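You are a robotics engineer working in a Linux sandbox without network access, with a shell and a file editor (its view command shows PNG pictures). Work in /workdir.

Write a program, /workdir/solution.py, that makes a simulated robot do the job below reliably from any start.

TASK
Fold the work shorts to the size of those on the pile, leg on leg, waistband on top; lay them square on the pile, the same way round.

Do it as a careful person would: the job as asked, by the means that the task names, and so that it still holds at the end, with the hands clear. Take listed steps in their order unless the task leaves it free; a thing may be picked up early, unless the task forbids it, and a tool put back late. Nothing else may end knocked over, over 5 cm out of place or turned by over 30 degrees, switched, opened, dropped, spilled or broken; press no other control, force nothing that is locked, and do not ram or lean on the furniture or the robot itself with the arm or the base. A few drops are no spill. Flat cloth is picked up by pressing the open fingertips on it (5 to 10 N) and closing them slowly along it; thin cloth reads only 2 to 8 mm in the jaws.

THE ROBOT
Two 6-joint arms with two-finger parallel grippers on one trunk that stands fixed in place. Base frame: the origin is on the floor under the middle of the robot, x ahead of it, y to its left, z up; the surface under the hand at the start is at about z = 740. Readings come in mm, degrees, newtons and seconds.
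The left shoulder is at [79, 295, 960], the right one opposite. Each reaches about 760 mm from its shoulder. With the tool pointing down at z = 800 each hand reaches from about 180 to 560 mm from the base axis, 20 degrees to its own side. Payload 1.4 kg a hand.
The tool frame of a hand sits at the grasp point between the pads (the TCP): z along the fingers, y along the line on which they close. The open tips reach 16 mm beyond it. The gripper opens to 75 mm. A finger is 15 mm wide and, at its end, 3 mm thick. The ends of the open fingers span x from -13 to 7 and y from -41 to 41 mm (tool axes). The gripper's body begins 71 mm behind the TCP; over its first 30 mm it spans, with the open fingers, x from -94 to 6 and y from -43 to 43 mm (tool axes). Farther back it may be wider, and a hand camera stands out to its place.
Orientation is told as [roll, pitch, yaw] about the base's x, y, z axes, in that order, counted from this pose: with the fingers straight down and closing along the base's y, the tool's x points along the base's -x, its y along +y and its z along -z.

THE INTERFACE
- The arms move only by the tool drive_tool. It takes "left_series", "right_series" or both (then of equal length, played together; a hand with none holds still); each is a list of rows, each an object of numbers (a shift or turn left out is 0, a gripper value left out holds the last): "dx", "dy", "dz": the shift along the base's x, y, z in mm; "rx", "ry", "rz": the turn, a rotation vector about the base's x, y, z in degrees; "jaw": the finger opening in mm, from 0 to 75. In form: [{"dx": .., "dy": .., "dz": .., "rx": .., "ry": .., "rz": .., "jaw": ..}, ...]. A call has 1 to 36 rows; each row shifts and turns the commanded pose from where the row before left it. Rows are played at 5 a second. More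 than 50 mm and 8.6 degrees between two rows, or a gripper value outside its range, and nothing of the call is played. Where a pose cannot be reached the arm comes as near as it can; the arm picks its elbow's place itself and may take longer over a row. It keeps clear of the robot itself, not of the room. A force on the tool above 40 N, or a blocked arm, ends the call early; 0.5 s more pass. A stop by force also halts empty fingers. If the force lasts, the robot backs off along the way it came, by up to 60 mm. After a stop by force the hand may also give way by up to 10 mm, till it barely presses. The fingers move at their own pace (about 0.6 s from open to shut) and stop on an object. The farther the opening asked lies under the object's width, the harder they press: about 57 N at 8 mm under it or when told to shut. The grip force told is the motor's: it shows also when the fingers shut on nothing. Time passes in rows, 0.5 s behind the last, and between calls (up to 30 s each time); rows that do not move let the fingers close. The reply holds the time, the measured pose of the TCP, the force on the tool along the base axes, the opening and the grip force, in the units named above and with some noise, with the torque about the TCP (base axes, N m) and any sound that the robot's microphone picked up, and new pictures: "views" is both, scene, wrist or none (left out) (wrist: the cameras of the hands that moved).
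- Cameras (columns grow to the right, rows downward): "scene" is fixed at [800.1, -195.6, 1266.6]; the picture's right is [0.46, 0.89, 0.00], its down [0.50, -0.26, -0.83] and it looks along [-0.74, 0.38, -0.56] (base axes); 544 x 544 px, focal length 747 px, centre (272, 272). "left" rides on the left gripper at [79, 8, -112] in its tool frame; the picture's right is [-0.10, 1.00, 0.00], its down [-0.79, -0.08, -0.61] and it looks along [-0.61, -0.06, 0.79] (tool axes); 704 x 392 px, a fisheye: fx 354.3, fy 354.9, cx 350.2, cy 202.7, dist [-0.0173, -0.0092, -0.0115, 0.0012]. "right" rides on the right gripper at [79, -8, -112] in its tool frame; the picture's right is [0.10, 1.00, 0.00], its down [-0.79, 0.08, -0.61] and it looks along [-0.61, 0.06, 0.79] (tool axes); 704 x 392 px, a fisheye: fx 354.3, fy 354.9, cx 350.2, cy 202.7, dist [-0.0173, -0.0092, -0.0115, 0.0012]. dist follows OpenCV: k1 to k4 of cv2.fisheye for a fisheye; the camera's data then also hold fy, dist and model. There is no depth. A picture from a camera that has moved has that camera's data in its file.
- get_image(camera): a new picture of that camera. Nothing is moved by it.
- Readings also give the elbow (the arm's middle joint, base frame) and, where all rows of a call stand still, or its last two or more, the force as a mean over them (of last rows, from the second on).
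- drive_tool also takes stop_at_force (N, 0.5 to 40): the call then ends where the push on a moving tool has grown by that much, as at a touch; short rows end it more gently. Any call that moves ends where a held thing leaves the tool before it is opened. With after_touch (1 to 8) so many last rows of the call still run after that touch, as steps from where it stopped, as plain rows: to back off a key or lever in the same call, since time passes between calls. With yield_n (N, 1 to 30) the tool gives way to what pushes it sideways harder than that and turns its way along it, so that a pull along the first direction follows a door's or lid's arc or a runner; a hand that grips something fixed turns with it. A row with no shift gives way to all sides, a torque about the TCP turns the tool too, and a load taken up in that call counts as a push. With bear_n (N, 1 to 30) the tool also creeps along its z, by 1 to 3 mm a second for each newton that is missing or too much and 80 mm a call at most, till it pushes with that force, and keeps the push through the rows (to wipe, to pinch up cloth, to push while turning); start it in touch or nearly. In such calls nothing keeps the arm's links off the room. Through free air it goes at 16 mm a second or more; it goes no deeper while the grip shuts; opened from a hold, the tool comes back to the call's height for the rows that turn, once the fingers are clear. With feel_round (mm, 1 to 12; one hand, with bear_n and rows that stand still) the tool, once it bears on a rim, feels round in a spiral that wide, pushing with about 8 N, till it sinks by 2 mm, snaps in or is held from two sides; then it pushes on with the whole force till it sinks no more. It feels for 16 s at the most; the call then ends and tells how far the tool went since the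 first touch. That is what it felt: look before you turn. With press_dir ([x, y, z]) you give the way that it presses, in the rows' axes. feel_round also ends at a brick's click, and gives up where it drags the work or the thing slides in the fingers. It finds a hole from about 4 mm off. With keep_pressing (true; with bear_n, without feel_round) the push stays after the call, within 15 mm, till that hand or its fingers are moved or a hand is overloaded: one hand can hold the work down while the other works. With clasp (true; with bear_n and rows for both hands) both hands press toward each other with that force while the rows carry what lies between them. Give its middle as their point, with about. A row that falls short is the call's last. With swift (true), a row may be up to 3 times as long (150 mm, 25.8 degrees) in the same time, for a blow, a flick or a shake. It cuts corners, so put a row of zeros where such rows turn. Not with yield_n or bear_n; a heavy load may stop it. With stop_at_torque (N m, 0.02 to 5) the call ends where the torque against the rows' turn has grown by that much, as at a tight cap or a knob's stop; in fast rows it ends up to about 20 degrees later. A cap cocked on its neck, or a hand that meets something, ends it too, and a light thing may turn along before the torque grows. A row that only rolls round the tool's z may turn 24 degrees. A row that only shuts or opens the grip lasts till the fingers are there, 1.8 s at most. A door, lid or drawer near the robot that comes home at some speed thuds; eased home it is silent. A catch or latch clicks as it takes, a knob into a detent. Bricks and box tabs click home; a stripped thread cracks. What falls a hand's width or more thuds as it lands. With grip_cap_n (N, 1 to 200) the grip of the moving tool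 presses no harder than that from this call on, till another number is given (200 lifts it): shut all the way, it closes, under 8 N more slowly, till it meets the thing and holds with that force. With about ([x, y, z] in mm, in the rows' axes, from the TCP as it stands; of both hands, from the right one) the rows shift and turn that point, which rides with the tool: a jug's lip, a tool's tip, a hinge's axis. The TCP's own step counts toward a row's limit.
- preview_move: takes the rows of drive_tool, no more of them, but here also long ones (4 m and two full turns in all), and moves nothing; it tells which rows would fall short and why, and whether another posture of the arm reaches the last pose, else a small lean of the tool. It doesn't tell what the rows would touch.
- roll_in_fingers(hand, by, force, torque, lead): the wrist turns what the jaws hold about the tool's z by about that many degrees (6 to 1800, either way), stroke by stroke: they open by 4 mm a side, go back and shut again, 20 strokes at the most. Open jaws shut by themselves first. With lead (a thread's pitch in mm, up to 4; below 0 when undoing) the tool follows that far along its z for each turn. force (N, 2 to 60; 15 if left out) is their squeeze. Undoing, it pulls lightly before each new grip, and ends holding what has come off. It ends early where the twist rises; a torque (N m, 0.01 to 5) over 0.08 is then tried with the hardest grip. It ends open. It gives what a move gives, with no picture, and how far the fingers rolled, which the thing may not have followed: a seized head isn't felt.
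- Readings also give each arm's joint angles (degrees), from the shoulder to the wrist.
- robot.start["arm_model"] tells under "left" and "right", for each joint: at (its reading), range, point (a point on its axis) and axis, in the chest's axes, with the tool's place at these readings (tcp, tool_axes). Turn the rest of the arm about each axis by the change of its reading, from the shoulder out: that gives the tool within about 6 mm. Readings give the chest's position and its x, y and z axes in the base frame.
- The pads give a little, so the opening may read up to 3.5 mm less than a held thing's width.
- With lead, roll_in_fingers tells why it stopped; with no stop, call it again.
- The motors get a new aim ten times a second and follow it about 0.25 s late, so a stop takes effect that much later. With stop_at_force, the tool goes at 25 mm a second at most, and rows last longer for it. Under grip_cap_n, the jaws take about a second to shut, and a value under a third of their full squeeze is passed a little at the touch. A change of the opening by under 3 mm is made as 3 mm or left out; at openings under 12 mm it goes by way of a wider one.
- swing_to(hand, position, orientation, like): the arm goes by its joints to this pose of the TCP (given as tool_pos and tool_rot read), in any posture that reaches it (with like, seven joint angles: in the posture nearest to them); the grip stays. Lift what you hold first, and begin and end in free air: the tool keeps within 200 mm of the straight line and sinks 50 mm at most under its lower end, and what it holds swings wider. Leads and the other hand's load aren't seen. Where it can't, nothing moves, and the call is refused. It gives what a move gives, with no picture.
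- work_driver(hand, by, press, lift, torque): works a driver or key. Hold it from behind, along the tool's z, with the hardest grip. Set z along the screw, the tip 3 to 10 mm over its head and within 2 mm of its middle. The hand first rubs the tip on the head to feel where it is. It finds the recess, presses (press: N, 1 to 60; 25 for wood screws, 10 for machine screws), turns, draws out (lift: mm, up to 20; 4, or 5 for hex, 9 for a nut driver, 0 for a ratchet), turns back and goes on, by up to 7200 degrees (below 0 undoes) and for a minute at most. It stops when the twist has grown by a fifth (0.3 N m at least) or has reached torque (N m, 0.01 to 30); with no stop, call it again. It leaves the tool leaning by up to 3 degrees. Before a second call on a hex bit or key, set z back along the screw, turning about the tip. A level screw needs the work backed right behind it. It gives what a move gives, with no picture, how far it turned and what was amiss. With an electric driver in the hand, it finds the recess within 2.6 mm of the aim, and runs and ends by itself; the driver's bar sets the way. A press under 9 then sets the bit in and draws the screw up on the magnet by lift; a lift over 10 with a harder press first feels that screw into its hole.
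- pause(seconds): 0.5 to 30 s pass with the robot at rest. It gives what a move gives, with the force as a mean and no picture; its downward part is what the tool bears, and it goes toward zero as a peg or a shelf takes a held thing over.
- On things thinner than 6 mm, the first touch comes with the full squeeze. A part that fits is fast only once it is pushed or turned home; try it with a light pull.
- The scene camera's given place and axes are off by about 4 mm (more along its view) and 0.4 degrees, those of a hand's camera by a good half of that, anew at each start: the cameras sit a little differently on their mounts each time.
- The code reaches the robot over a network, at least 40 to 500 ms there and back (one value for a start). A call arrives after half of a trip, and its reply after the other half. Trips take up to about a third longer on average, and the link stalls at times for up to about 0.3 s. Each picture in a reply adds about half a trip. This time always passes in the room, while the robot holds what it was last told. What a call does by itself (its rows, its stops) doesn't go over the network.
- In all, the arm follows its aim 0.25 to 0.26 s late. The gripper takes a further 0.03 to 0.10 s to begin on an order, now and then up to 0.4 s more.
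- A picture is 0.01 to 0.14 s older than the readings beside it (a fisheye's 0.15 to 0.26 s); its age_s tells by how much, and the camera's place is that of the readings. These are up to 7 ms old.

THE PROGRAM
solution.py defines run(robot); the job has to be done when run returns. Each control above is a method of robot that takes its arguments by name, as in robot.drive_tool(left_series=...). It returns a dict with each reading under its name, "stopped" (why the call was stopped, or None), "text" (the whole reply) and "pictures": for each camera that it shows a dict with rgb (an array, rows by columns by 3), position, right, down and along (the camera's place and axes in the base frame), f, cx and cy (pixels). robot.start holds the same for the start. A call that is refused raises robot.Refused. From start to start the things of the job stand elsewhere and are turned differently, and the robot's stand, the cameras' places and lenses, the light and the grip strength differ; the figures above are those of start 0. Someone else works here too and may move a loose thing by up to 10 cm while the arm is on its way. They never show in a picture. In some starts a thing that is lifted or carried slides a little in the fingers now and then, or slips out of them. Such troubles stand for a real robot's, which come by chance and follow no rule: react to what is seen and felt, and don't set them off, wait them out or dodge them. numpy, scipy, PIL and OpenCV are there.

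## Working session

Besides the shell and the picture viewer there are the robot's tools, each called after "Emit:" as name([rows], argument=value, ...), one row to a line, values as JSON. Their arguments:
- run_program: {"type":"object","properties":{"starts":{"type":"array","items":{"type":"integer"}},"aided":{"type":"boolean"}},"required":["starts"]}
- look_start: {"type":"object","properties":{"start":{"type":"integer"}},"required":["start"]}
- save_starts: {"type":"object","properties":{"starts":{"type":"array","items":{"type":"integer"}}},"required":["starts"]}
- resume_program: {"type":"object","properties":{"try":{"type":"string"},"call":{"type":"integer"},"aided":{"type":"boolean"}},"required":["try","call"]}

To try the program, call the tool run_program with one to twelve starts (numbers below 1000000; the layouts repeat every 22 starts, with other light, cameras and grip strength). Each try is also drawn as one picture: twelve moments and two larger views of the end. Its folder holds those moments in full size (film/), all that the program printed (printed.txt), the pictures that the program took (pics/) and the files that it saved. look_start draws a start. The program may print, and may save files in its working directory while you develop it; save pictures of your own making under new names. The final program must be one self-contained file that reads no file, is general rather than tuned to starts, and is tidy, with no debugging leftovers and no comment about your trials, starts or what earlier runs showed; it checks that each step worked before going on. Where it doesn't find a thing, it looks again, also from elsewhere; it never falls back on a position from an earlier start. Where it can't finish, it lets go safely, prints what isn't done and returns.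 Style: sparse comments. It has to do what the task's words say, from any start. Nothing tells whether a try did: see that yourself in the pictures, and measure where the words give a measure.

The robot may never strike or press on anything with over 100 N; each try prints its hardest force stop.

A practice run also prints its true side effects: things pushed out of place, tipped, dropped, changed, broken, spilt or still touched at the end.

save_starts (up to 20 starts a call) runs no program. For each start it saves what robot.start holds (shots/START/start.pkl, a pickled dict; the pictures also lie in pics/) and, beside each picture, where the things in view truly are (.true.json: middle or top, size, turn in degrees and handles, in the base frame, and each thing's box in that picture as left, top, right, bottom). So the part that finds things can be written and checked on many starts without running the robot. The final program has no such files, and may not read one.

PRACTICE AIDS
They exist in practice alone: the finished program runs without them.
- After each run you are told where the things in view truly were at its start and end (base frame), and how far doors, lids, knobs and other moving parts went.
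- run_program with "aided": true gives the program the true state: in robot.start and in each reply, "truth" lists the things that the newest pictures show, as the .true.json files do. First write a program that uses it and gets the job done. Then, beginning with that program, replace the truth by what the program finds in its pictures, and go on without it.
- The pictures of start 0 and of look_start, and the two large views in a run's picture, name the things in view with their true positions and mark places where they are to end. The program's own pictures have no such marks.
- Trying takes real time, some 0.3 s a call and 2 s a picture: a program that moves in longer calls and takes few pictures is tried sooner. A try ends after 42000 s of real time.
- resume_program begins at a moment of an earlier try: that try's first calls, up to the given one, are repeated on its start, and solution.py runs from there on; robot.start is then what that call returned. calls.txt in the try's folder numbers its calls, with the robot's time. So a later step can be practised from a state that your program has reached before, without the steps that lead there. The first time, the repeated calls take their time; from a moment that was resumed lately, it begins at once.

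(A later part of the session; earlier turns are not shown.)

View /workdir/tmp/a.png

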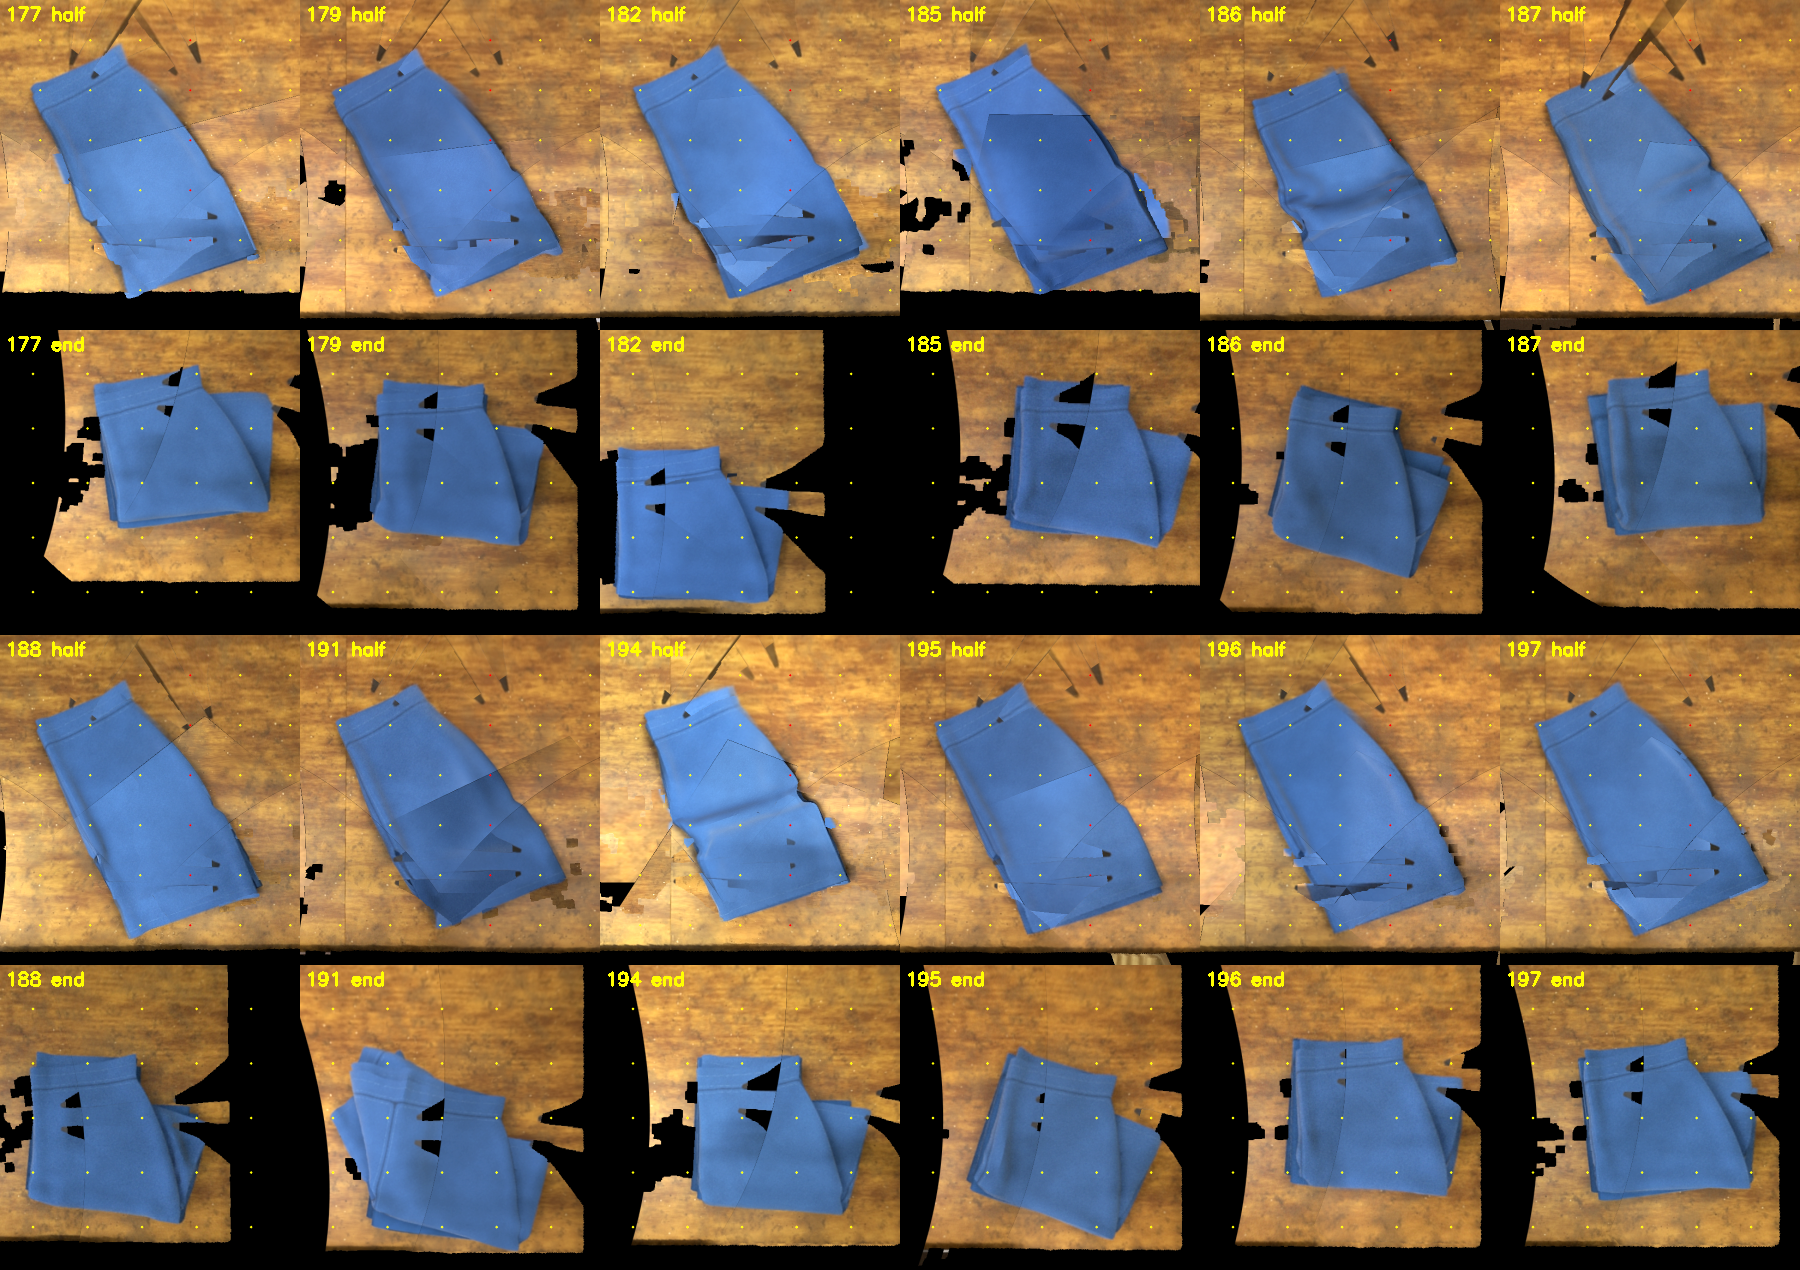

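```bash
cd /workdir && ls && wc -l src/* && cat src/a_*.py src/b_*.py
```

```text
devlib.py
dry.py
ends.py
exp.py
exp_013.py
exp_019.py
exp_C.py
geo.py
kin.py
mk.sh
mont.py
off.py
pics
rep.sh
runs
sheet.py
shots
solution.py
src
src_v1
src_v2
src_v3
src_v4
src_v5
start0
t1.py
t10.py
t11.py
t12.py
t13.py
t14.py
t15.py
t16.py
t17.py
t18.py
t19.py
t2.py
t20.py
t21.py
t22.py
t23.py
t24.py
t25.py
t26.py
t27.py
t28.py
t29.py
t3.py
t30.py
t31.py
t32.py
t33.py
t34.py
t35.py
t36.py
t37.py
t38.py
t39.py
t4.py
t40.py
t41.py
t42.py
t43.py
t44.py
t45.py
t46.py
t47.py
t5.py
t6.py
t7.py
t8.py
t9.py
tmp
   67 src/a_head.py
  306 src/b_arm.py
  201 src/c_vision.py
  151 src/d_shape.py
   67 src/dev.py
  410 src/e_job.py
 1202 total
"""Folds the work shorts leg on leg, then across, and lays them on the pile."""
from contextlib import suppress
from itertools import islice

import cv2
import numpy as np
from scipy import ndimage
from scipy.optimize import least_squares, minimize
from scipy.spatial import cKDTree
from scipy.spatial.transform import Rotation

HANDS = ("left", "right")
TABLE = 740.0
TIP = 16.0
OPEN = 75.0
DOWN = np.diag([-1.0, 1.0, -1.0])
UP = np.array([0.0, 0.0, 1.0])


class Trouble(Exception):
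    """The job cannot go on."""


class Again(Trouble):
    """A step came to nothing and left the hands empty; it may be begun anew."""


def turn(vector):
    return cv2.Rodrigues(np.radians(np.asarray(vector, float)))[0]


def turn_vector(matrix):
    return np.degrees(Rotation.from_matrix(matrix).as_rotvec())


def aim(yaw=0.0, lean=0.0, roll=0.0):
    """Tool axes: fingers leaning out toward yaw; the tips stay level unless rolled."""
    angles = np.stack(np.broadcast_arrays(yaw, roll, np.negative(lean)), axis=-1)
    return Rotation.from_euler("ZXY", angles, degrees=True).as_matrix() @ DOWN


def angles_of(axes):
    yaw, roll, back = Rotation.from_matrix(axes @ DOWN).as_euler("ZXY", True)
    return np.array([yaw, -back, roll])


def spin(angle):
    return turn([0, 0, angle])[:2, :2]


def heading(vector):
    return np.degrees(np.arctan2(vector[1], vector[0]))


def wrap(angle):
    return (angle + 180) % 360 - 180


def from_beam(points):
    """Distance from the beam that carries the arms."""
    return np.linalg.norm(np.maximum(np.abs(points - [0, 0, 829]) - [160, 440, 39], 0), axis=-1)


def raised(poses, rise):
    return {hand: (place + rise * UP, axes) for hand, (place, axes) in poses.items()}


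class Arm:
    """Kinematics of one arm; places are those of the point between the fingertips."""

    JOINTS = [0, 1, 3, 4, 5, 6]
    SQUARE = np.array([0.0, 0.0, 90.0, 90.0, 90.0, 0.0])
    MIDDLE = np.array([0.0, 20.0, 95.0, 65.0, 90.0, 0.0])
    STIFFNESS = np.radians([80.0, 80.0, 80.0, 10.0, 10.0, 10.0])
    DEAD_BAND = np.array([0.35, 0.65, 0.85, 0.6, 0.6, 0.6])

    def __init__(self, hand, start):
        model = start["arm_model"][hand]
        origin, axes = np.array(start["chest position"]), np.array(start["chest axes"])
        self.hand = hand
        self.limits = np.array(model["range"])[self.JOINTS].T + [[2], [-2]]
        self.zero = np.array(model["at"])[self.JOINTS]
        self.points = origin + np.array(model["point"])[self.JOINTS] @ axes
        self.axes = np.array(model["axis"])[self.JOINTS] @ axes
        self.axes /= np.linalg.norm(self.axes, axis=1, keepdims=True)
        self.tool = Rotation.from_matrix((np.array(model["tool_axes"]) @ axes).T).as_matrix()
        self.tip = origin + np.array(model["tcp"]) @ axes + TIP * self.tool[:, 2]
        self.tip, self.tool, self.points, self.axes = self.links(self.SQUARE)
        self.zero = self.SQUARE
        self.base = self.points[0, :2]
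        self.middle_jacobian = self.chain(self.MIDDLE)[2][:3]
        self.set_offsets(np.zeros(6))
        self.wall, self.shut = -np.inf, False
        self.read(start)
        self.reset()

    def set_offsets(self, offsets):
        """Errors of the joint readings; the tool's place reads true in the middle of the arm's range."""
        (p0, r0, _), (p1, r1, _) = self.chain(self.MIDDLE), self.chain(self.MIDDLE + offsets)
        self.offsets, self.shift = offsets, p0 - p1 - TIP * (r0 - r1)[:, 2]

    def read(self, reply):
        self.q = np.array(reply[self.hand + "_joint angles"])[self.JOINTS]
        axes = Rotation.from_euler("xyz", reply[self.hand + "_tool_rot"], degrees=True).as_matrix() @ DOWN
        self.reading = reply[self.hand + "_tool_pos"] + TIP * axes[:, 2], axes
        self.width = reply[self.hand + "_width"]

    def holds(self, least=1.0):
        return self.shut and self.width > least

    def reset(self):
        self.goal, self.command, self.lead = self.q.copy(), self.q.copy(), np.zeros(6)
        self.push = np.zeros(3)

    def links(self, q):
        rot, shift, points, axes = np.eye(3), np.zeros(3), [], []
        for point, axis, angle in zip(self.points, self.axes, q - self.zero):
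            points.append(rot @ point + shift)
            axes.append(rot @ axis)
            step = turn(axis * angle)
            shift = shift + rot @ (point - step @ point)
            rot = rot @ step
        return rot @ self.tip + shift, rot @ self.tool, np.array(points), np.array(axes)

    def chain(self, q):
        tip, tool, points, axes = self.links(q)
        return tip, tool, np.vstack([np.cross(axes, tip - points).T, axes.T])

    def true_chain(self, q):
        """The true pose at these readings, and how it changes with the offsets."""
        tip, tool, jacobian = self.chain(q + self.offsets)
        jacobian[:3] -= self.middle_jacobian
        return tip + self.shift, tool, jacobian

    def pose(self):
        return self.true_chain(self.q)[:2]

    def aimed(self):
        return self.true_chain(self.goal)[:2]

    def solve(self, place, axes):
        """Joint readings for each of these tool axes at a place, and the room left to their limits."""
        shoulder, elbow, wrist = self.points[1:4]
        cross = np.r_[self.points[5, :2], self.points[4, 2]]
        turned = np.reshape(axes, (-1, 3, 3)) @ self.tool.T
        x, y, z = (place - self.shift + turned @ (cross - self.tip) - np.r_[self.base, shoulder[2]]).T
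        sweep = np.arctan2(y, x)
        local = Rotation.from_rotvec(np.outer(-sweep, UP)) * Rotation.from_matrix(turned)
        pitch, side, twist = local.as_euler("YXZ").T
        drop = (wrist - cross)[2] * np.exp(1j * pitch)
        span = z + 1j * (np.hypot(x, y) + self.base[0] - shoulder[0]) + drop
        upper, fore = [v[2] + 1j * v[0] for v in (elbow - shoulder, wrist - elbow)]
        a, b, c = abs(upper), abs(fore), np.abs(span)
        lift = np.angle(span / upper) - np.arccos(np.clip((a * a + c * c - b * b) / (2 * a * c), -1, 1))
        bend = np.angle(span / fore) + np.arccos(np.clip((b * b + c * c - a * a) / (2 * b * c), -1, 1))
        senses = self.axes.sum(axis=1).round()
        turns = np.c_[sweep, lift, bend - lift, pitch - bend, side, twist] - senses * np.radians(self.offsets)
        q = self.SQUARE + senses * np.degrees(turns)
        span = upper * np.exp(1j * turns[:, 1]) + fore * np.exp(1j * (turns[:, 1] + turns[:, 2]))
        out = (span.imag + shoulder[0] - self.base[0]) * np.exp(1j * turns[:, 0])
        to_beam = from_beam(np.c_[out.real, out.imag, span.real] + np.r_[self.base, shoulder[2]])
        to_wall = self.base[1] + y + np.minimum(drop.imag * np.sin(sweep), 0) - self.wall
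        room = np.c_[q - self.limits[0], self.limits[1] - q, (a + b - 1 - c) / 2, c - 60,
                     (to_beam - 56) / 2, (to_wall - 100) / 3]
        return q, room.min(axis=1)

    @staticmethod
    def hand_balls(place, axes, width):
        half = width / 2
        balls = np.array([[84, 0, -144, 26], [-42, 0, -178, 42], [-42, 0, -130, 40]] + [
            [x, side * y, z, r] for side in (1, -1)
            for x, y, z, r in ([-5, 30 + 0.45 * half, -85, 20], [-78, 35 + 0.7 * half, -90, 14], [-4, half, -12, 18])])
        return place + balls[:, :3] @ np.swapaxes(axes, -1, -2), balls[:, 3], balls[:, 2] < -50

    def clearance(self, place, axes, width, table=TABLE):
        """Room between the hand and the robot's beam, the arm's foot or the table."""
        centres, radii, high = self.hand_balls(place, axes, width)
        foot = np.linalg.norm(centres[..., :2] - self.base, axis=-1) - np.where(centres[..., 2] > 850, 85, 0)
        below = np.where(high, centres[..., 2] - table + 8, np.inf)
        return np.min(np.min([from_beam(centres), foot, below], axis=0) - radii, axis=-1)

    def balls(self, q, width):
        tip, tool, points, _ = self.links(q)
        centres, radii, _ = self.hand_balls(tip, tool, width)
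        bones = np.linspace(points[1:4], points[2:5], 8).reshape(-1, 3)
        return np.vstack([centres, bones]), np.r_[radii, np.full(len(bones), 38)]

    def poses_like(self, place, yaw, lean, roll=0.0, width=0.0, costs=(1.0, 1.0, 1.0), rise=0.0):
        """Reachable tool axes at this place with their joint readings, nearest to the given angles first."""
        steps = np.arange(-60, 61, 4.0), np.arange(-39, 82, 3.0) - 3 * round(lean / 3), np.arange(-48, 49, 6.0)
        more = np.stack(np.meshgrid(*[s if c else [0.0] for s, c in zip(steps, costs)]), axis=-1).reshape(-1, 3)
        axes = aim(*(more[np.argsort(np.linalg.norm(more * costs, axis=1))] + [yaw, lean, roll]).T)
        good = True
        for spot in (place + rise * UP, place)[not rise:]:
            joints, room = self.solve(spot, axes)
            good &= (room > 5) & (self.clearance(spot, axes, width) > 8)
        for tool, q in zip(axes[good], joints[good]):
            # The robot keeps clear of itself by its command, which lies lower while the hand presses.
            tip, told = self.links(q)[:2]
            if self.clearance(tip - 20 * UP, told, width, table=0) > 0:
                yield tool, q

    def pose_like(self, place, *angles, **options):
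        place = np.asarray(place, float)
        for axes, _ in self.poses_like(place, *angles, **options):
            return place, axes
        raise Trouble(f"the {self.hand} hand cannot reach {np.round(place)}")

    def joints_for(self, place, axes):
        q, room = self.solve(np.asarray(place, float), axes)
        if room[0] < 0:
            raise Trouble(f"the {self.hand} hand cannot reach {np.round(place)}")
        return q[0]

    def row_to(self, q, push):
        """The row that takes the joints to q, led through their friction and pushing with a force."""
        if np.any(q != self.goal):
            self.lead = np.clip(self.lead + 3 * (q - self.goal), -self.DEAD_BAND, self.DEAD_BAND)
        command = q + self.lead + self.chain(q)[2][:3].T @ push / 1000 / self.STIFFNESS
        (p0, r0, _), (p1, r1, _) = self.chain(self.command), self.chain(command)
        self.goal, self.command, self.push = q, command, push
        return np.r_[p1 - TIP * r1[:, 2] - p0 + TIP * r0[:, 2], turn_vector(r1 @ r0.T)]


class Body:
    def __init__(self, robot):
        self.robot = robot
        self.arms = {hand: Arm(hand, robot.start) for hand in HANDS}
        self.reply = robot.start

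    def gap(self, joints, width=0.0):
        """Room between the two arms at these joint readings."""
        (a, size_a), (b, size_b) = [self.arms[hand].balls(joints[hand], width) for hand in HANDS]
        return np.min(np.linalg.norm(a[:, None] - b, axis=2) - size_a[:, None] - size_b)

    def pair_like(self, left, right, **options):
        """Poses near two wishes (place and angles); the left hand turns as far as the room between the arms needs."""
        pose = self.arms["right"].pose_like(*right, **options)
        beside = self.arms["right"].joints_for(*pose)
        for axes, q in islice(self.arms["left"].poses_like(*left, **options), 600):
            if self.gap({"left": q, "right": beside}) > 54:
                return {"left": (left[0], axes), "right": pose}
        return {"left": self.arms["left"].pose_like(*left, **options), "right": pose}

    def read(self, reply):
        self.reply = reply
        for arm in self.arms.values():
            arm.read(reply)

    def drive(self, series, **options):
        self.read(self.robot.drive_tool(**{hand + "_series": rows for hand, rows in series.items()}, **options))
        if not self.reply["stopped"] and "out of reach" not in self.reply["text"]:
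            return True
        for hand in series:
            self.arms[hand].reset()
            if not self.reply["stopped"]:
                self.stay(hand)
        return False

    def stay(self, hand):
        """Makes the measured pose the commanded one, as a stop does."""
        with suppress(self.robot.Refused):
            self.robot.swing_to(hand=hand, position=self.reply[hand + "_tool_pos"], orientation=self.reply[hand + "_tool_rot"],
                                like=self.reply[hand + "_joint angles"])

    def send(self, paths, push, jaw=None, views="none", rest=0):
        """Drives joint paths of equal length; tells whether they ran to their end."""
        steps = {}
        for hand, path in paths.items():
            arm = self.arms[hand]
            forces = np.linspace(arm.push, push[hand], len(path) + 1)[1:]
            steps[hand] = np.array([arm.row_to(q, force) for q, force in zip(path, forces)])
        sizes = [np.maximum(np.linalg.norm(s[:, :3], axis=1) / 49, np.linalg.norm(s[:, 3:], axis=1) / 8.5)
                 for s in steps.values()]
        parts = np.maximum(np.ceil(np.max(sizes, axis=0)), 1).astype(int)
        series = {}
        for hand, rows in steps.items():
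            rows = np.vstack([np.repeat(rows / parts[:, None], parts, axis=0), np.zeros((rest, 6))])
            series[hand] = [dict(zip(("dx", "dy", "dz", "rx", "ry", "rz"), row)) for row in rows.tolist()]
            if jaw is not None:
                series[hand][0]["jaw"] = float(jaw)
        total = parts.sum() + rest
        return all(self.drive({hand: rows[i:i + 36] for hand, rows in series.items()},
                              views=views if i + 36 >= total else "none") for i in range(0, total, 36))

    def play(self, paths, push=None, **options):
        """Plays joint paths to their end while the hands' push goes over to the given force."""
        if any(self.arms[hand].true_chain(q)[0][2] < TABLE - 12 for hand, path in paths.items() for q in path):
            raise Trouble("a planned move would run into the table")
        push = {hand: self.arms[hand].push if push is None else push for hand in paths}
        for _ in range(3):
            if self.send(paths, push, **options):
                return
            if self.reply["stopped"] and "left the tool" not in self.reply["stopped"]:
                raise Trouble(self.reply["stopped"])
            away = sum(np.abs(np.array(path) - self.arms[hand].q).sum(axis=1) for hand, path in paths.items())
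            paths = {hand: path[min(away.argmin() + 1, len(path) - 1):] for hand, path in paths.items()
                     if not self.near_enough(hand, path[-1])}
            if not paths:
                return
        raise Trouble("the arms fall short of a planned move")

    def near_enough(self, hand, goal):
        """Whether an arm that can go no farther has all but arrived."""
        arm = self.arms[hand]
        stuck = f"{hand} hand out of reach" in self.reply["text"]
        return stuck and np.linalg.norm(arm.pose()[0] - arm.true_chain(goal)[0]) < 25

    def move(self, *stages, step=25.0, **options):
        """Straight moves of the fingertips through stages, each a dict of hand: (place, axes)."""
        paths = {hand: [arm.goal] for hand, arm in self.arms.items() if any(hand in stage for stage in stages)}
        for stage in stages:
            legs, count = {}, 1
            for hand, path in paths.items():
                arm = self.arms[hand]
                end = arm.joints_for(*stage[hand]) if hand in stage else path[-1]
                (p0, r0, _), (p1, r1, _) = arm.true_chain(path[-1]), arm.true_chain(end)
                legs[hand] = np.r_[path[-1], p0], np.r_[end, p1]
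                count = max(count, int(max(np.linalg.norm(p1 - p0) / step, np.linalg.norm(turn_vector(r1 @ r0.T)) / 6.5)) + 1)
            for hand, leg in legs.items():
                for state in np.linspace(*leg, count + 1)[1:]:
                    q, room = self.arms[hand].solve(state[6:], self.arms[hand].true_chain(state[:6])[1])
                    paths[hand].append(q[0] if room[0] >= 0 else state[:6])
        self.play({hand: path[1:] for hand, path in paths.items()}, **options)

    def swing(self, goals, **options):
        """A move by the joints, for free air."""
        ends = {hand: self.arms[hand].joints_for(*pose) for hand, pose in goals.items()}
        count = 1
        for hand, end in ends.items():
            arm = self.arms[hand]
            poses = [arm.chain(q) for q in np.linspace(arm.goal, end, 5)]
            for a, b in zip(poses, poses[1:]):
                size = max(np.linalg.norm(b[0] - a[0]) / 42, np.linalg.norm(turn_vector(b[1] @ a[1].T)) / 7.5)
                count = max(count, int(4 * size) + 1)
        self.play({h: np.linspace(self.arms[h].goal, end, count + 1)[1:] for h, end in ends.items()}, **options)

    def settle(self, hands, within=3.0):
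        """Leads joints that friction has left short of their goal the rest of the way."""
        arms = [self.arms[hand] for hand in hands]
        if all(np.linalg.norm(arm.pose()[0] - arm.aimed()[0]) < within for arm in arms):
            return
        for arm in arms:
            short = arm.goal - arm.q
            wanted = np.where(short * arm.lead > 0, arm.lead + short, 0.8 * np.sign(short) * arm.DEAD_BAND)
            arm.lead = np.where(np.abs(short) > 0.2, wanted, arm.lead)
        self.play({arm.hand: [arm.goal] for arm in arms})

    def press(self, hands, force):
        self.play({hand: [self.arms[hand].goal] * 3 for hand in hands}, push=-force * UP)

    def jaws(self, hands, widths, tries=3):
        for hand in hands:
            self.arms[hand].shut = widths[-1] == 0
        for _ in range(tries):
            if self.drive({hand: [{"jaw": float(width)} for width in widths] for hand in hands}):
                return True
            widths = widths[-1:]
        return False

    def let_go(self):
        """Sets down what the hands hold, opens them and lifts them clear."""
        holding = [arm for arm in self.arms.values() if arm.holds()]
        if holding:
            balls = [arm.hand_balls(*arm.pose(), arm.width) for arm in holding]
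            drop = max(min((centres[:, 2] - radii).min() for centres, radii, _ in balls) - TABLE - 40, 0)
            self.drive({arm.hand: [{"dz": -float(drop) / 15}] * 15 for arm in holding}, stop_at_force=25)
        self.jaws(HANDS, [40])
        low = [hand for hand, arm in self.arms.items() if arm.pose()[0][2] < TABLE + 150]
        if low:
            self.drive({hand: [{"dz": 20}] * 6 for hand in low})
```

```bash
cd /workdir && cat src/c_*.py src/d_*.py
```

```text
class Shot:
    """A picture with its camera; a hand's camera is kept relative to the tool."""

    TILE, MARGIN = 510, 50

    def __init__(self, picture, arm=None):
        self.rgb, self.lens, self.arm = picture["rgb"], picture, arm
        self.axes = Rotation.from_matrix(np.array([picture["right"], picture["down"], picture["along"]]).T).as_matrix()
        self.place = np.array(picture["position"], float)
        if arm:
            tip, tool = arm.reading
            self.q = arm.q.copy()
            self.mount = tool.T @ (self.place - tip), tool.T @ self.axes
            self.place, self.axes = self.expected()
        red, green, blue = np.moveaxis(cv2.GaussianBlur(self.rgb.astype(np.float32), (0, 0), 0.8), -1, 0)
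        hue = (blue - red) / (blue + red + 25)
        self.cloth = (hue > 0.13) & (green > red + 3)
        self.wood = (hue < -0.25) & (red > green + 8)
        self.bare = (hue < -0.1) & (red > blue + 22) & (red > green + 5) | self.wood
        self.hue = hue

    def expected(self):
        tip, tool = self.arm.true_chain(self.q)[:2]
        return tip + tool @ self.mount[0], tool @ self.mount[1]

    def bent(self, angle):
        return angle * np.polyval(np.r_[self.lens["dist"][::-1], 1], angle ** 2)

    def pixels(self, points):
        lens, local = self.lens, (points - self.place) @ self.axes
        if "dist" in lens:
            radius = np.hypot(local[..., 0], local[..., 1]) + 1e-9
            angle = np.arctan2(radius, local[..., 2])
            scale = np.where(angle < 1.02, self.bent(angle), 9) / radius
        else:
            scale = 1 / np.maximum(local[..., 2], 1)
        return local[..., :2] * scale[..., None] * [lens["f"], lens.get("fy", lens["f"])] + [lens["cx"], lens["cy"]] - 0.5

    def from_above(self, layer, grid, height):
        maps = self.pixels(np.dstack([grid, np.full(grid.shape[:2], height)])).astype(np.float32)
        return cv2.remap(layer.astype(np.float32), np.clip(maps, -9, 2000), None, cv2.INTER_LINEAR)

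    def grain(self, wood, corner, cell):
        """The marks on one tile of the table: strength, place and look of each."""
        side = np.arange(-self.MARGIN, self.TILE + self.MARGIN) * cell
        grid = np.dstack(np.meshgrid(side, side, indexing="ij")) + corner
        if self.from_above(wood, grid[::8, ::8], TABLE).sum() < 20:
            return []
        wood = cv2.erode((self.from_above(wood, grid, TABLE) > 0.99).astype(np.float32), np.ones((7, 7)))
        shade = np.log(self.from_above(self.rgb[..., :2].mean(axis=2), grid, TABLE) + 10)
        total, weight = (cv2.GaussianBlur(layer, (0, 0), 14 / cell) for layer in (shade * wood, wood))
        grain = np.clip(128 + 500 * (shade - total / (weight + 1e-6)) * wood, 0, 255).astype(np.uint8)
        inner = cv2.erode(wood, np.ones((9, 9))) * np.pad(np.ones((self.TILE, self.TILE)), self.MARGIN)
        keys, looks = cv2.SIFT_create(1000, contrastThreshold=0.02).detectAndCompute(grain, inner.astype(np.uint8))
        return [np.r_[key.response, np.array(key.pt[::-1]) * cell + grid[0, 0], TABLE, looks[i]]
                for i, key in enumerate(keys)]

    def find_marks(self):
        """Grain marks of the table, as rays in the camera's axes."""
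        rise = self.place[2] - TABLE
        cell = np.clip(1.2 * rise / self.lens["f"], 0.6, 1.3)
        wood = ndimage.binary_closing(self.wood, iterations=2)
        corners = np.arange(-1.5, 1) * self.TILE * cell
        marks = np.reshape([mark for x in corners for y in corners
                            for mark in self.grain(wood, self.place[:2] + [x, y], cell)], (-1, 132))
        marks = marks[np.abs(marks[:, 1:3] - self.place[:2]).max(axis=1) < min(2.6 * rise, 750)]
        marks = marks[np.argsort(-marks[:, 0])[:1500]]
        rays = (marks[:, 1:4] - self.place) @ self.axes
        self.rays, self.looks = rays / np.linalg.norm(rays, axis=1, keepdims=True), marks[:, 4:].astype(np.float32)


def on_table(rays, place, axes, height=TABLE):
    rays = rays @ axes.T
    return place + rays * ((height - place[2]) / np.minimum(rays[:, 2:], -0.02))


def shared_marks(a, b):
    if min(len(a.rays), len(b.rays)) < 8:
        return None
    spots_a, spots_b = (on_table(s.rays, s.place, s.axes)[:, :2] for s in (a, b))
    unlike = (a.looks ** 2).sum(1)[:, None] + (b.looks ** 2).sum(1) - 2 * a.looks @ b.looks.T
    best = unlike.argmin(axis=1)
    two = np.partition(unlike, 1, axis=1)[:, :2]
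    i = np.flatnonzero((two[:, 0] < 0.72 * two[:, 1]) & (np.linalg.norm(spots_a - spots_b[best], axis=1) < 200))
    i = i[np.unique(np.round(spots_b[best[i]]), axis=0, return_index=True)[1]]
    if len(i) < 8:
        return None
    _, agree = cv2.estimateAffine2D(spots_a[i], spots_b[best[i]], ransacReprojThreshold=6.0)
    i = i[agree.ravel() > 0]
    if len(i) < 8:
        return None
    i = i[::len(i) // 40 + 1]
    return a.rays[i], b.rays[best[i]]


def mark_terms(shot, rays):
    """Where the rays meet the table, how that changes with the camera's pose, and a pixel's size there."""
    spots = on_table(rays, shot.place, shot.axes)
    reach = spots - shot.place
    slide = np.zeros((len(rays), 2, 3))
    slide[:, :, :2], slide[:, :, 2] = np.eye(2), -reach[:, :2] / reach[:, 2:]
    change = np.concatenate([slide, np.radians(np.cross(reach[:, None], slide))], axis=2)
    return spots[:, :2], change, (reach ** 2).sum(axis=1) / -reach[:, 2] / shot.lens["f"]


def adjust(shots, links, arms=()):
    """Fits these shots' poses and these arms' joint offsets, so that shared marks coincide."""
    column = {id(thing): slice(6 * i, 6 * i + 6) for i, thing in enumerate([*shots, *arms])}
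    told = {id(shot): (shot.place, shot.axes) for shot in shots}
    leeway = np.array([0.7, 0.6, 2.0, 5.0, 2.0, 3.0])
    size = 6 * len(column)
    for scale in (60, 20, 6, 2, 1, 1):
        normal, pull = np.zeros((size, size)), np.zeros(size)

        def add(miss, *parts):
            parts = [(column[id(thing)], jac) for thing, jac in parts if id(thing) in column]
            for i, first in parts:
                pull[i] += first.T @ miss
                for j, second in parts:
                    normal[i, j] += first.T @ second

        for a, b, rays_a, rays_b in links:
            (spots_a, jac_a, pixel_a), (spots_b, jac_b, pixel_b) = mark_terms(a, rays_a), mark_terms(b, rays_b)
            weight = 1 / np.hypot(np.hypot(pixel_a, pixel_b), np.linalg.norm(spots_a - spots_b, axis=1) / scale)
            weight = 1.5 * np.repeat(weight, 2)[:, None]
            add((spots_a - spots_b).ravel() * weight[:, 0], (a, jac_a.reshape(-1, 6) * weight), (b, -jac_b.reshape(-1, 6) * weight))
        trust = np.diag([1 / 3, 1 / 3, 1 / 3, 2.5, 2.5, 2.5])
        for shot in shots:
            place, axes = shot.expected() if shot.arm else told[id(shot)]
            parts = [(shot, trust)]
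            if shot.arm:
                tip, _, jacobian = shot.arm.true_chain(shot.q)
                jacobian[:3] = np.radians(jacobian[:3] + np.cross(jacobian[3:].T, place - tip).T)
                parts.append((shot.arm, -trust @ jacobian))
            add(trust @ np.r_[shot.place - place, turn_vector(shot.axes @ axes.T)], *parts)
        for arm in arms:
            add(arm.offsets / leeway, (arm, np.diag(1 / leeway)))
        step = -np.linalg.solve(normal, pull)
        for shot in shots:
            change = step[column[id(shot)]]
            shot.place, shot.axes = shot.place + change[:3], turn(change[3:]) @ shot.axes
        for arm in arms:
            arm.set_offsets(arm.offsets + step[column[id(arm)]])


class Eyes:
    """Ties all pictures, and with them both arms, to the grain of the table."""

    def __init__(self, body):
        self.body, self.anchors = body, []

    def shots(self, reply=None):
        shots = [Shot(picture, self.body.arms.get(name)) for name, picture in (reply or self.body.reply)["pictures"].items()]
        for shot in shots:
            shot.find_marks()
        return shots

    def calibrate(self, shots):
        pairs = [(a, b, shared_marks(a, b)) for i, a in enumerate(shots) for b in shots[:i]]
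        links = [(a, b, *marks) for a, b, marks in pairs if marks]
        adjust(shots, links, self.body.arms.values())
        self.anchors = [shot for shot in shots if sum(len(link[2]) for link in links if shot in link[:2]) > 40]

    def locate(self, shot):
        pairs = [(other, shared_marks(shot, other)) for other in self.anchors]
        links = [(shot, other, *marks) for other, marks in pairs if marks]
        adjust([shot], links)
        return shot


CELL = 2.0
GRID = np.dstack(np.meshgrid(np.arange(60, 950, CELL), np.arange(-950, 700, CELL), indexing="ij"))


def cloth_map(shots, height=TABLE + 4):
    """For each cell of the table, how blue it looks, and whether it was seen at all."""
    votes, total = np.zeros(GRID.shape[:2]), np.zeros(GRID.shape[:2])
    for shot in shots:
        clear = cv2.morphologyEx((shot.cloth | shot.bare).astype(np.uint8), cv2.MORPH_CLOSE, np.ones((7, 7)))
        clear = cv2.erode(cv2.morphologyEx(clear, cv2.MORPH_OPEN, np.ones((9, 9))), np.ones((5, 5)))
        layers = shot.from_above(np.dstack([clear * np.clip((shot.hue + 0.08) / 0.3, -1, 1), clear]), GRID, height)
        rise = shot.place[2] - height
        far = ((GRID - shot.place[:2]) ** 2).sum(axis=2) + rise ** 2
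        weight = (rise ** 2 / far) ** 3 * (shot.lens["f"] / max(rise, 250)) ** 2
        votes += weight * layers[..., 0]
        total += weight * layers[..., 1]
    seen = total > 0.004
    return np.where(seen, votes / np.maximum(total, 1e-9), 0), seen


def table_end(shots):
    """The y at which the wood ends on the right; a wall may stand there."""
    grid = GRID[100:370:3, GRID[0, :, 1] < -500]
    steps = 0
    for shot in shots:
        hue, seen = np.moveaxis(shot.from_above(np.dstack([shot.hue, shot.hue < -0.03]), grid, TABLE), -1, 0)
        hue, seen = ndimage.uniform_filter1d(hue, 7), ndimage.minimum_filter1d(seen, 7) > 0.99
        steps = steps + (np.clip(hue[:, :-8] - hue[:, 8:], -0.1, 0.1) * seen[:, :-8] * seen[:, 8:]).sum(axis=0)
    return grid[0, 4 + np.argmax(ndimage.gaussian_filter1d(steps, 3)), 1] if steps.max() > 7 else -np.inf


def border(piece, bare):
    return GRID[(piece & ndimage.binary_dilation(bare)) | (bare & ndimage.binary_dilation(piece))]


def patches(blue, seen):
    """Each piece of cloth, largest first: its cells, and the seen points of its outline."""
    mask = (blue > 0).astype(np.uint8)
    cores, count = ndimage.label(cv2.distanceTransform(mask, cv2.DIST_L2, 5) > 35 / CELL)
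    if not count:
        return []
    away, nearest = ndimage.distance_transform_edt(cores == 0, return_indices=True)
    owner = cores[tuple(nearest)] * mask * (away < 70 / CELL)
    found = [(GRID[owner == label], border(owner == label, seen & (blue <= 0))) for label in range(1, count + 1)]
    return sorted(found, key=lambda piece: -len(piece[0]))


class Frame:
    """Axes on the table: u runs toward the waistband, v to its left."""

    def __init__(self, origin, yaw):
        self.origin, self.yaw = np.array(origin, float), float(yaw)

    def world(self, points):
        return self.origin + np.asarray(points, float) @ spin(self.yaw).T

    def local(self, points):
        return (np.asarray(points, float)[..., :2] - self.origin) @ spin(self.yaw)

    def at(self, u, v, height=0.0):
        return np.r_[self.world([u, v]), TABLE + height]


class Shorts:
    """The shorts lying open; the frame starts midway between the hems."""

    def __init__(self, cells, rim):
        self.flat = False
        if len(rim) < 500:
            return
        frame, even = self.mirror_line(cells.mean(axis=0), rim)
        u, v = frame.local(cells).T
        if u[np.abs(v) < 10].sum() < 0:
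            frame.yaw = wrap(frame.yaw + 180)
        u, v = frame.local(rim).T
        hems, waist = u[(u < u.min() + 25) & (np.abs(v) > 60)], u[(u > u.max() - 30) & (np.abs(v) < 120)]
        middle = u[np.abs(v) < 5]
        if even < 0.5 or not (len(hems) and len(waist) and len(middle)):
            return
        hem = np.median(hems)
        self.flat, self.frame = True, Frame(frame.world([hem, 0]), frame.yaw)
        self.rim, self.length, self.crotch = self.frame.local(rim), np.median(waist) - hem, middle.min() - hem
        rows = [(u, np.abs(self.rim[np.abs(self.rim[:, 0] - u) < 6, 1])) for u in np.arange(15, self.length - 12, 10)]
        self.sides = np.array([(u, np.median(v[v > v.max() - 25])) for u, v in rows if len(v)])

    @staticmethod
    def mirror_line(centre, rim):
        """The line about which the rim is most alike, and the share of it that has a mirror image."""
        tree, few = cKDTree(rim), rim[::4]

        def lopsided(x):
            frame = Frame(centre + spin(x[0]) @ [0, x[1]], x[0])
            return tree.query(frame.world(frame.local(few) * [1, -1]))[0]

        yaw = min(np.arange(-90, 90, 3.0), key=lambda a: np.minimum(lopsided([a, 0]), 30).mean())
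        best = minimize(lambda x: np.log1p((lopsided(x) / 3) ** 2).mean(), [yaw, 0], method="Nelder-Mead",
                        options={"initial_simplex": [[yaw, 0], [yaw + 2, 0], [yaw, 6]], "xatol": 0.05}).x
        return Frame(centre + spin(best[0]) @ [0, best[1]], best[0]), np.mean(lopsided(best) < 8)

    def half_width(self, u):
        return np.interp(u, *self.sides.T)

    def between_legs(self, u):
        """Middle and width of the gap between the legs."""
        v = self.rim[(np.abs(self.rim[:, 0] - u) < 8) & (np.abs(self.rim[:, 1]) < 100), 1]
        return (v.mean(), 2 * v.std()) if len(v) > 8 else (0.0, 0.0)


def fit_outline(outline, rim, frame):
    """The frame near the given one that lays a known outline on the seen rim, and the share that fits."""
    tree, rim = cKDTree(outline), rim[::3]
    x = np.r_[frame.origin, frame.yaw]
    for scale in (25, 4):
        fit = least_squares(lambda x: tree.query(Frame(x[:2], x[2]).local(rim))[0], x, loss="cauchy",
                            f_scale=scale, x_scale=[1, 1, 0.2], max_nfev=40)
        x = fit.x
    return Frame(x[:2], x[2]), np.mean(fit.fun < 15)


class Pile:
    """The pile as folded shorts; the frame starts where the cross fold meets the centre seam."""

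    def __init__(self, shorts, shots, centre, earlier=None):
        self.shorts, self.width, self.centre = shorts, shorts.half_width(0), centre
        self.length, self.height = (earlier.length, earlier.height) if earlier else (0.58 * shorts.length, TABLE + 20)
        self.found = False
        centres = [cells.mean(axis=0) for cells, _ in patches(*cloth_map(shots, self.height))]
        if centres:
            self.centre = min(centres, key=lambda other: np.linalg.norm(other - centre))
            sights = self.sights(shots)
            self.found = len(sights[0]) > 100 and self.fit(sights, 1 if earlier else 40) > (0.45 if earlier else 0.8)

    def fit(self, sights, size_leeway):
        """Fits place, turn, length and height to the rim; gives the share of its round that matches."""
        def misses(x):
            self.centre, (self.length, self.height) = x[:2].copy(), x[3:]
            self.frame = Frame(Frame(x[:2], x[2]).world([-self.length / 2, self.width / 2]), wrap(x[2]))
            return np.minimum(*(self.beyond(self.rim(sights, height)) for height in (TABLE + 4, self.height)))

        def refined(x, leeway, scale):
            return least_squares(misses, x, bounds=(x - leeway, x + leeway), loss="cauchy", f_scale=scale,
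                                 x_scale=[1, 1, 0.3, 1, 1], max_nfev=40)

        seeds = [np.r_[self.centre, yaw, self.length, self.height] for yaw in range(-180, 180, 45)]
        rough = min((refined(seed, [120, 120, 40, 1, 1], 12) for seed in seeds), key=lambda result: result.cost)
        close = np.abs(misses(refined(rough.x, [30, 30, 15, size_leeway, size_leeway], 3).x)) < 10
        around = heading((self.rim(sights, self.height)[close] - self.centre).T)
        self.share, self.cover = close.mean(), len(np.unique(around // 10)) / 36
        return self.cover if self.share > 0.75 else 0

    def sights(self, shots):
        """Points of the cloth's rim near the pile, each with the camera that saw it."""
        points, cameras = [], []
        for shot in shots:
            blue, seen = cloth_map([shot], self.height)
            rim = border(blue > 0, seen & (blue <= 0))
            rim = rim[np.linalg.norm(rim - self.centre, axis=1) < 250][::3]
            points.append(np.c_[rim, np.full(len(rim), self.height)])
            cameras.append(np.tile(shot.place, (len(rim), 1)))
        return np.vstack(points), np.vstack(cameras)

    @staticmethod
    def rim(sights, height):
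        points, cameras = sights
        return (cameras + (points - cameras) * (height - cameras[:, 2:]) / (points - cameras)[:, 2:])[:, :2]

    def beyond(self, points):
        """How far points lie outside the pile's outline."""
        u, v = self.frame.local(points).T
        legs = self.shorts.length - self.length
        return np.minimum(np.max([-u, u - self.length, v, -v - self.shorts.half_width(legs + u)], axis=0),
                          np.max([-u, u - legs, v, -v - self.shorts.half_width(legs - u)], axis=0))

    def overhang(self, shots):
        """How far cloth on top of the pile reaches beyond its near, far, left and right edges."""
        points = self.frame.local(self.rim(self.sights(shots), self.height + 20))
        if len(points) < 100:
            return None
        (near, right), (far, left) = np.percentile(points, [2, 98], axis=0)
        return np.array([-near, far - self.length, left, -right - self.width])
```

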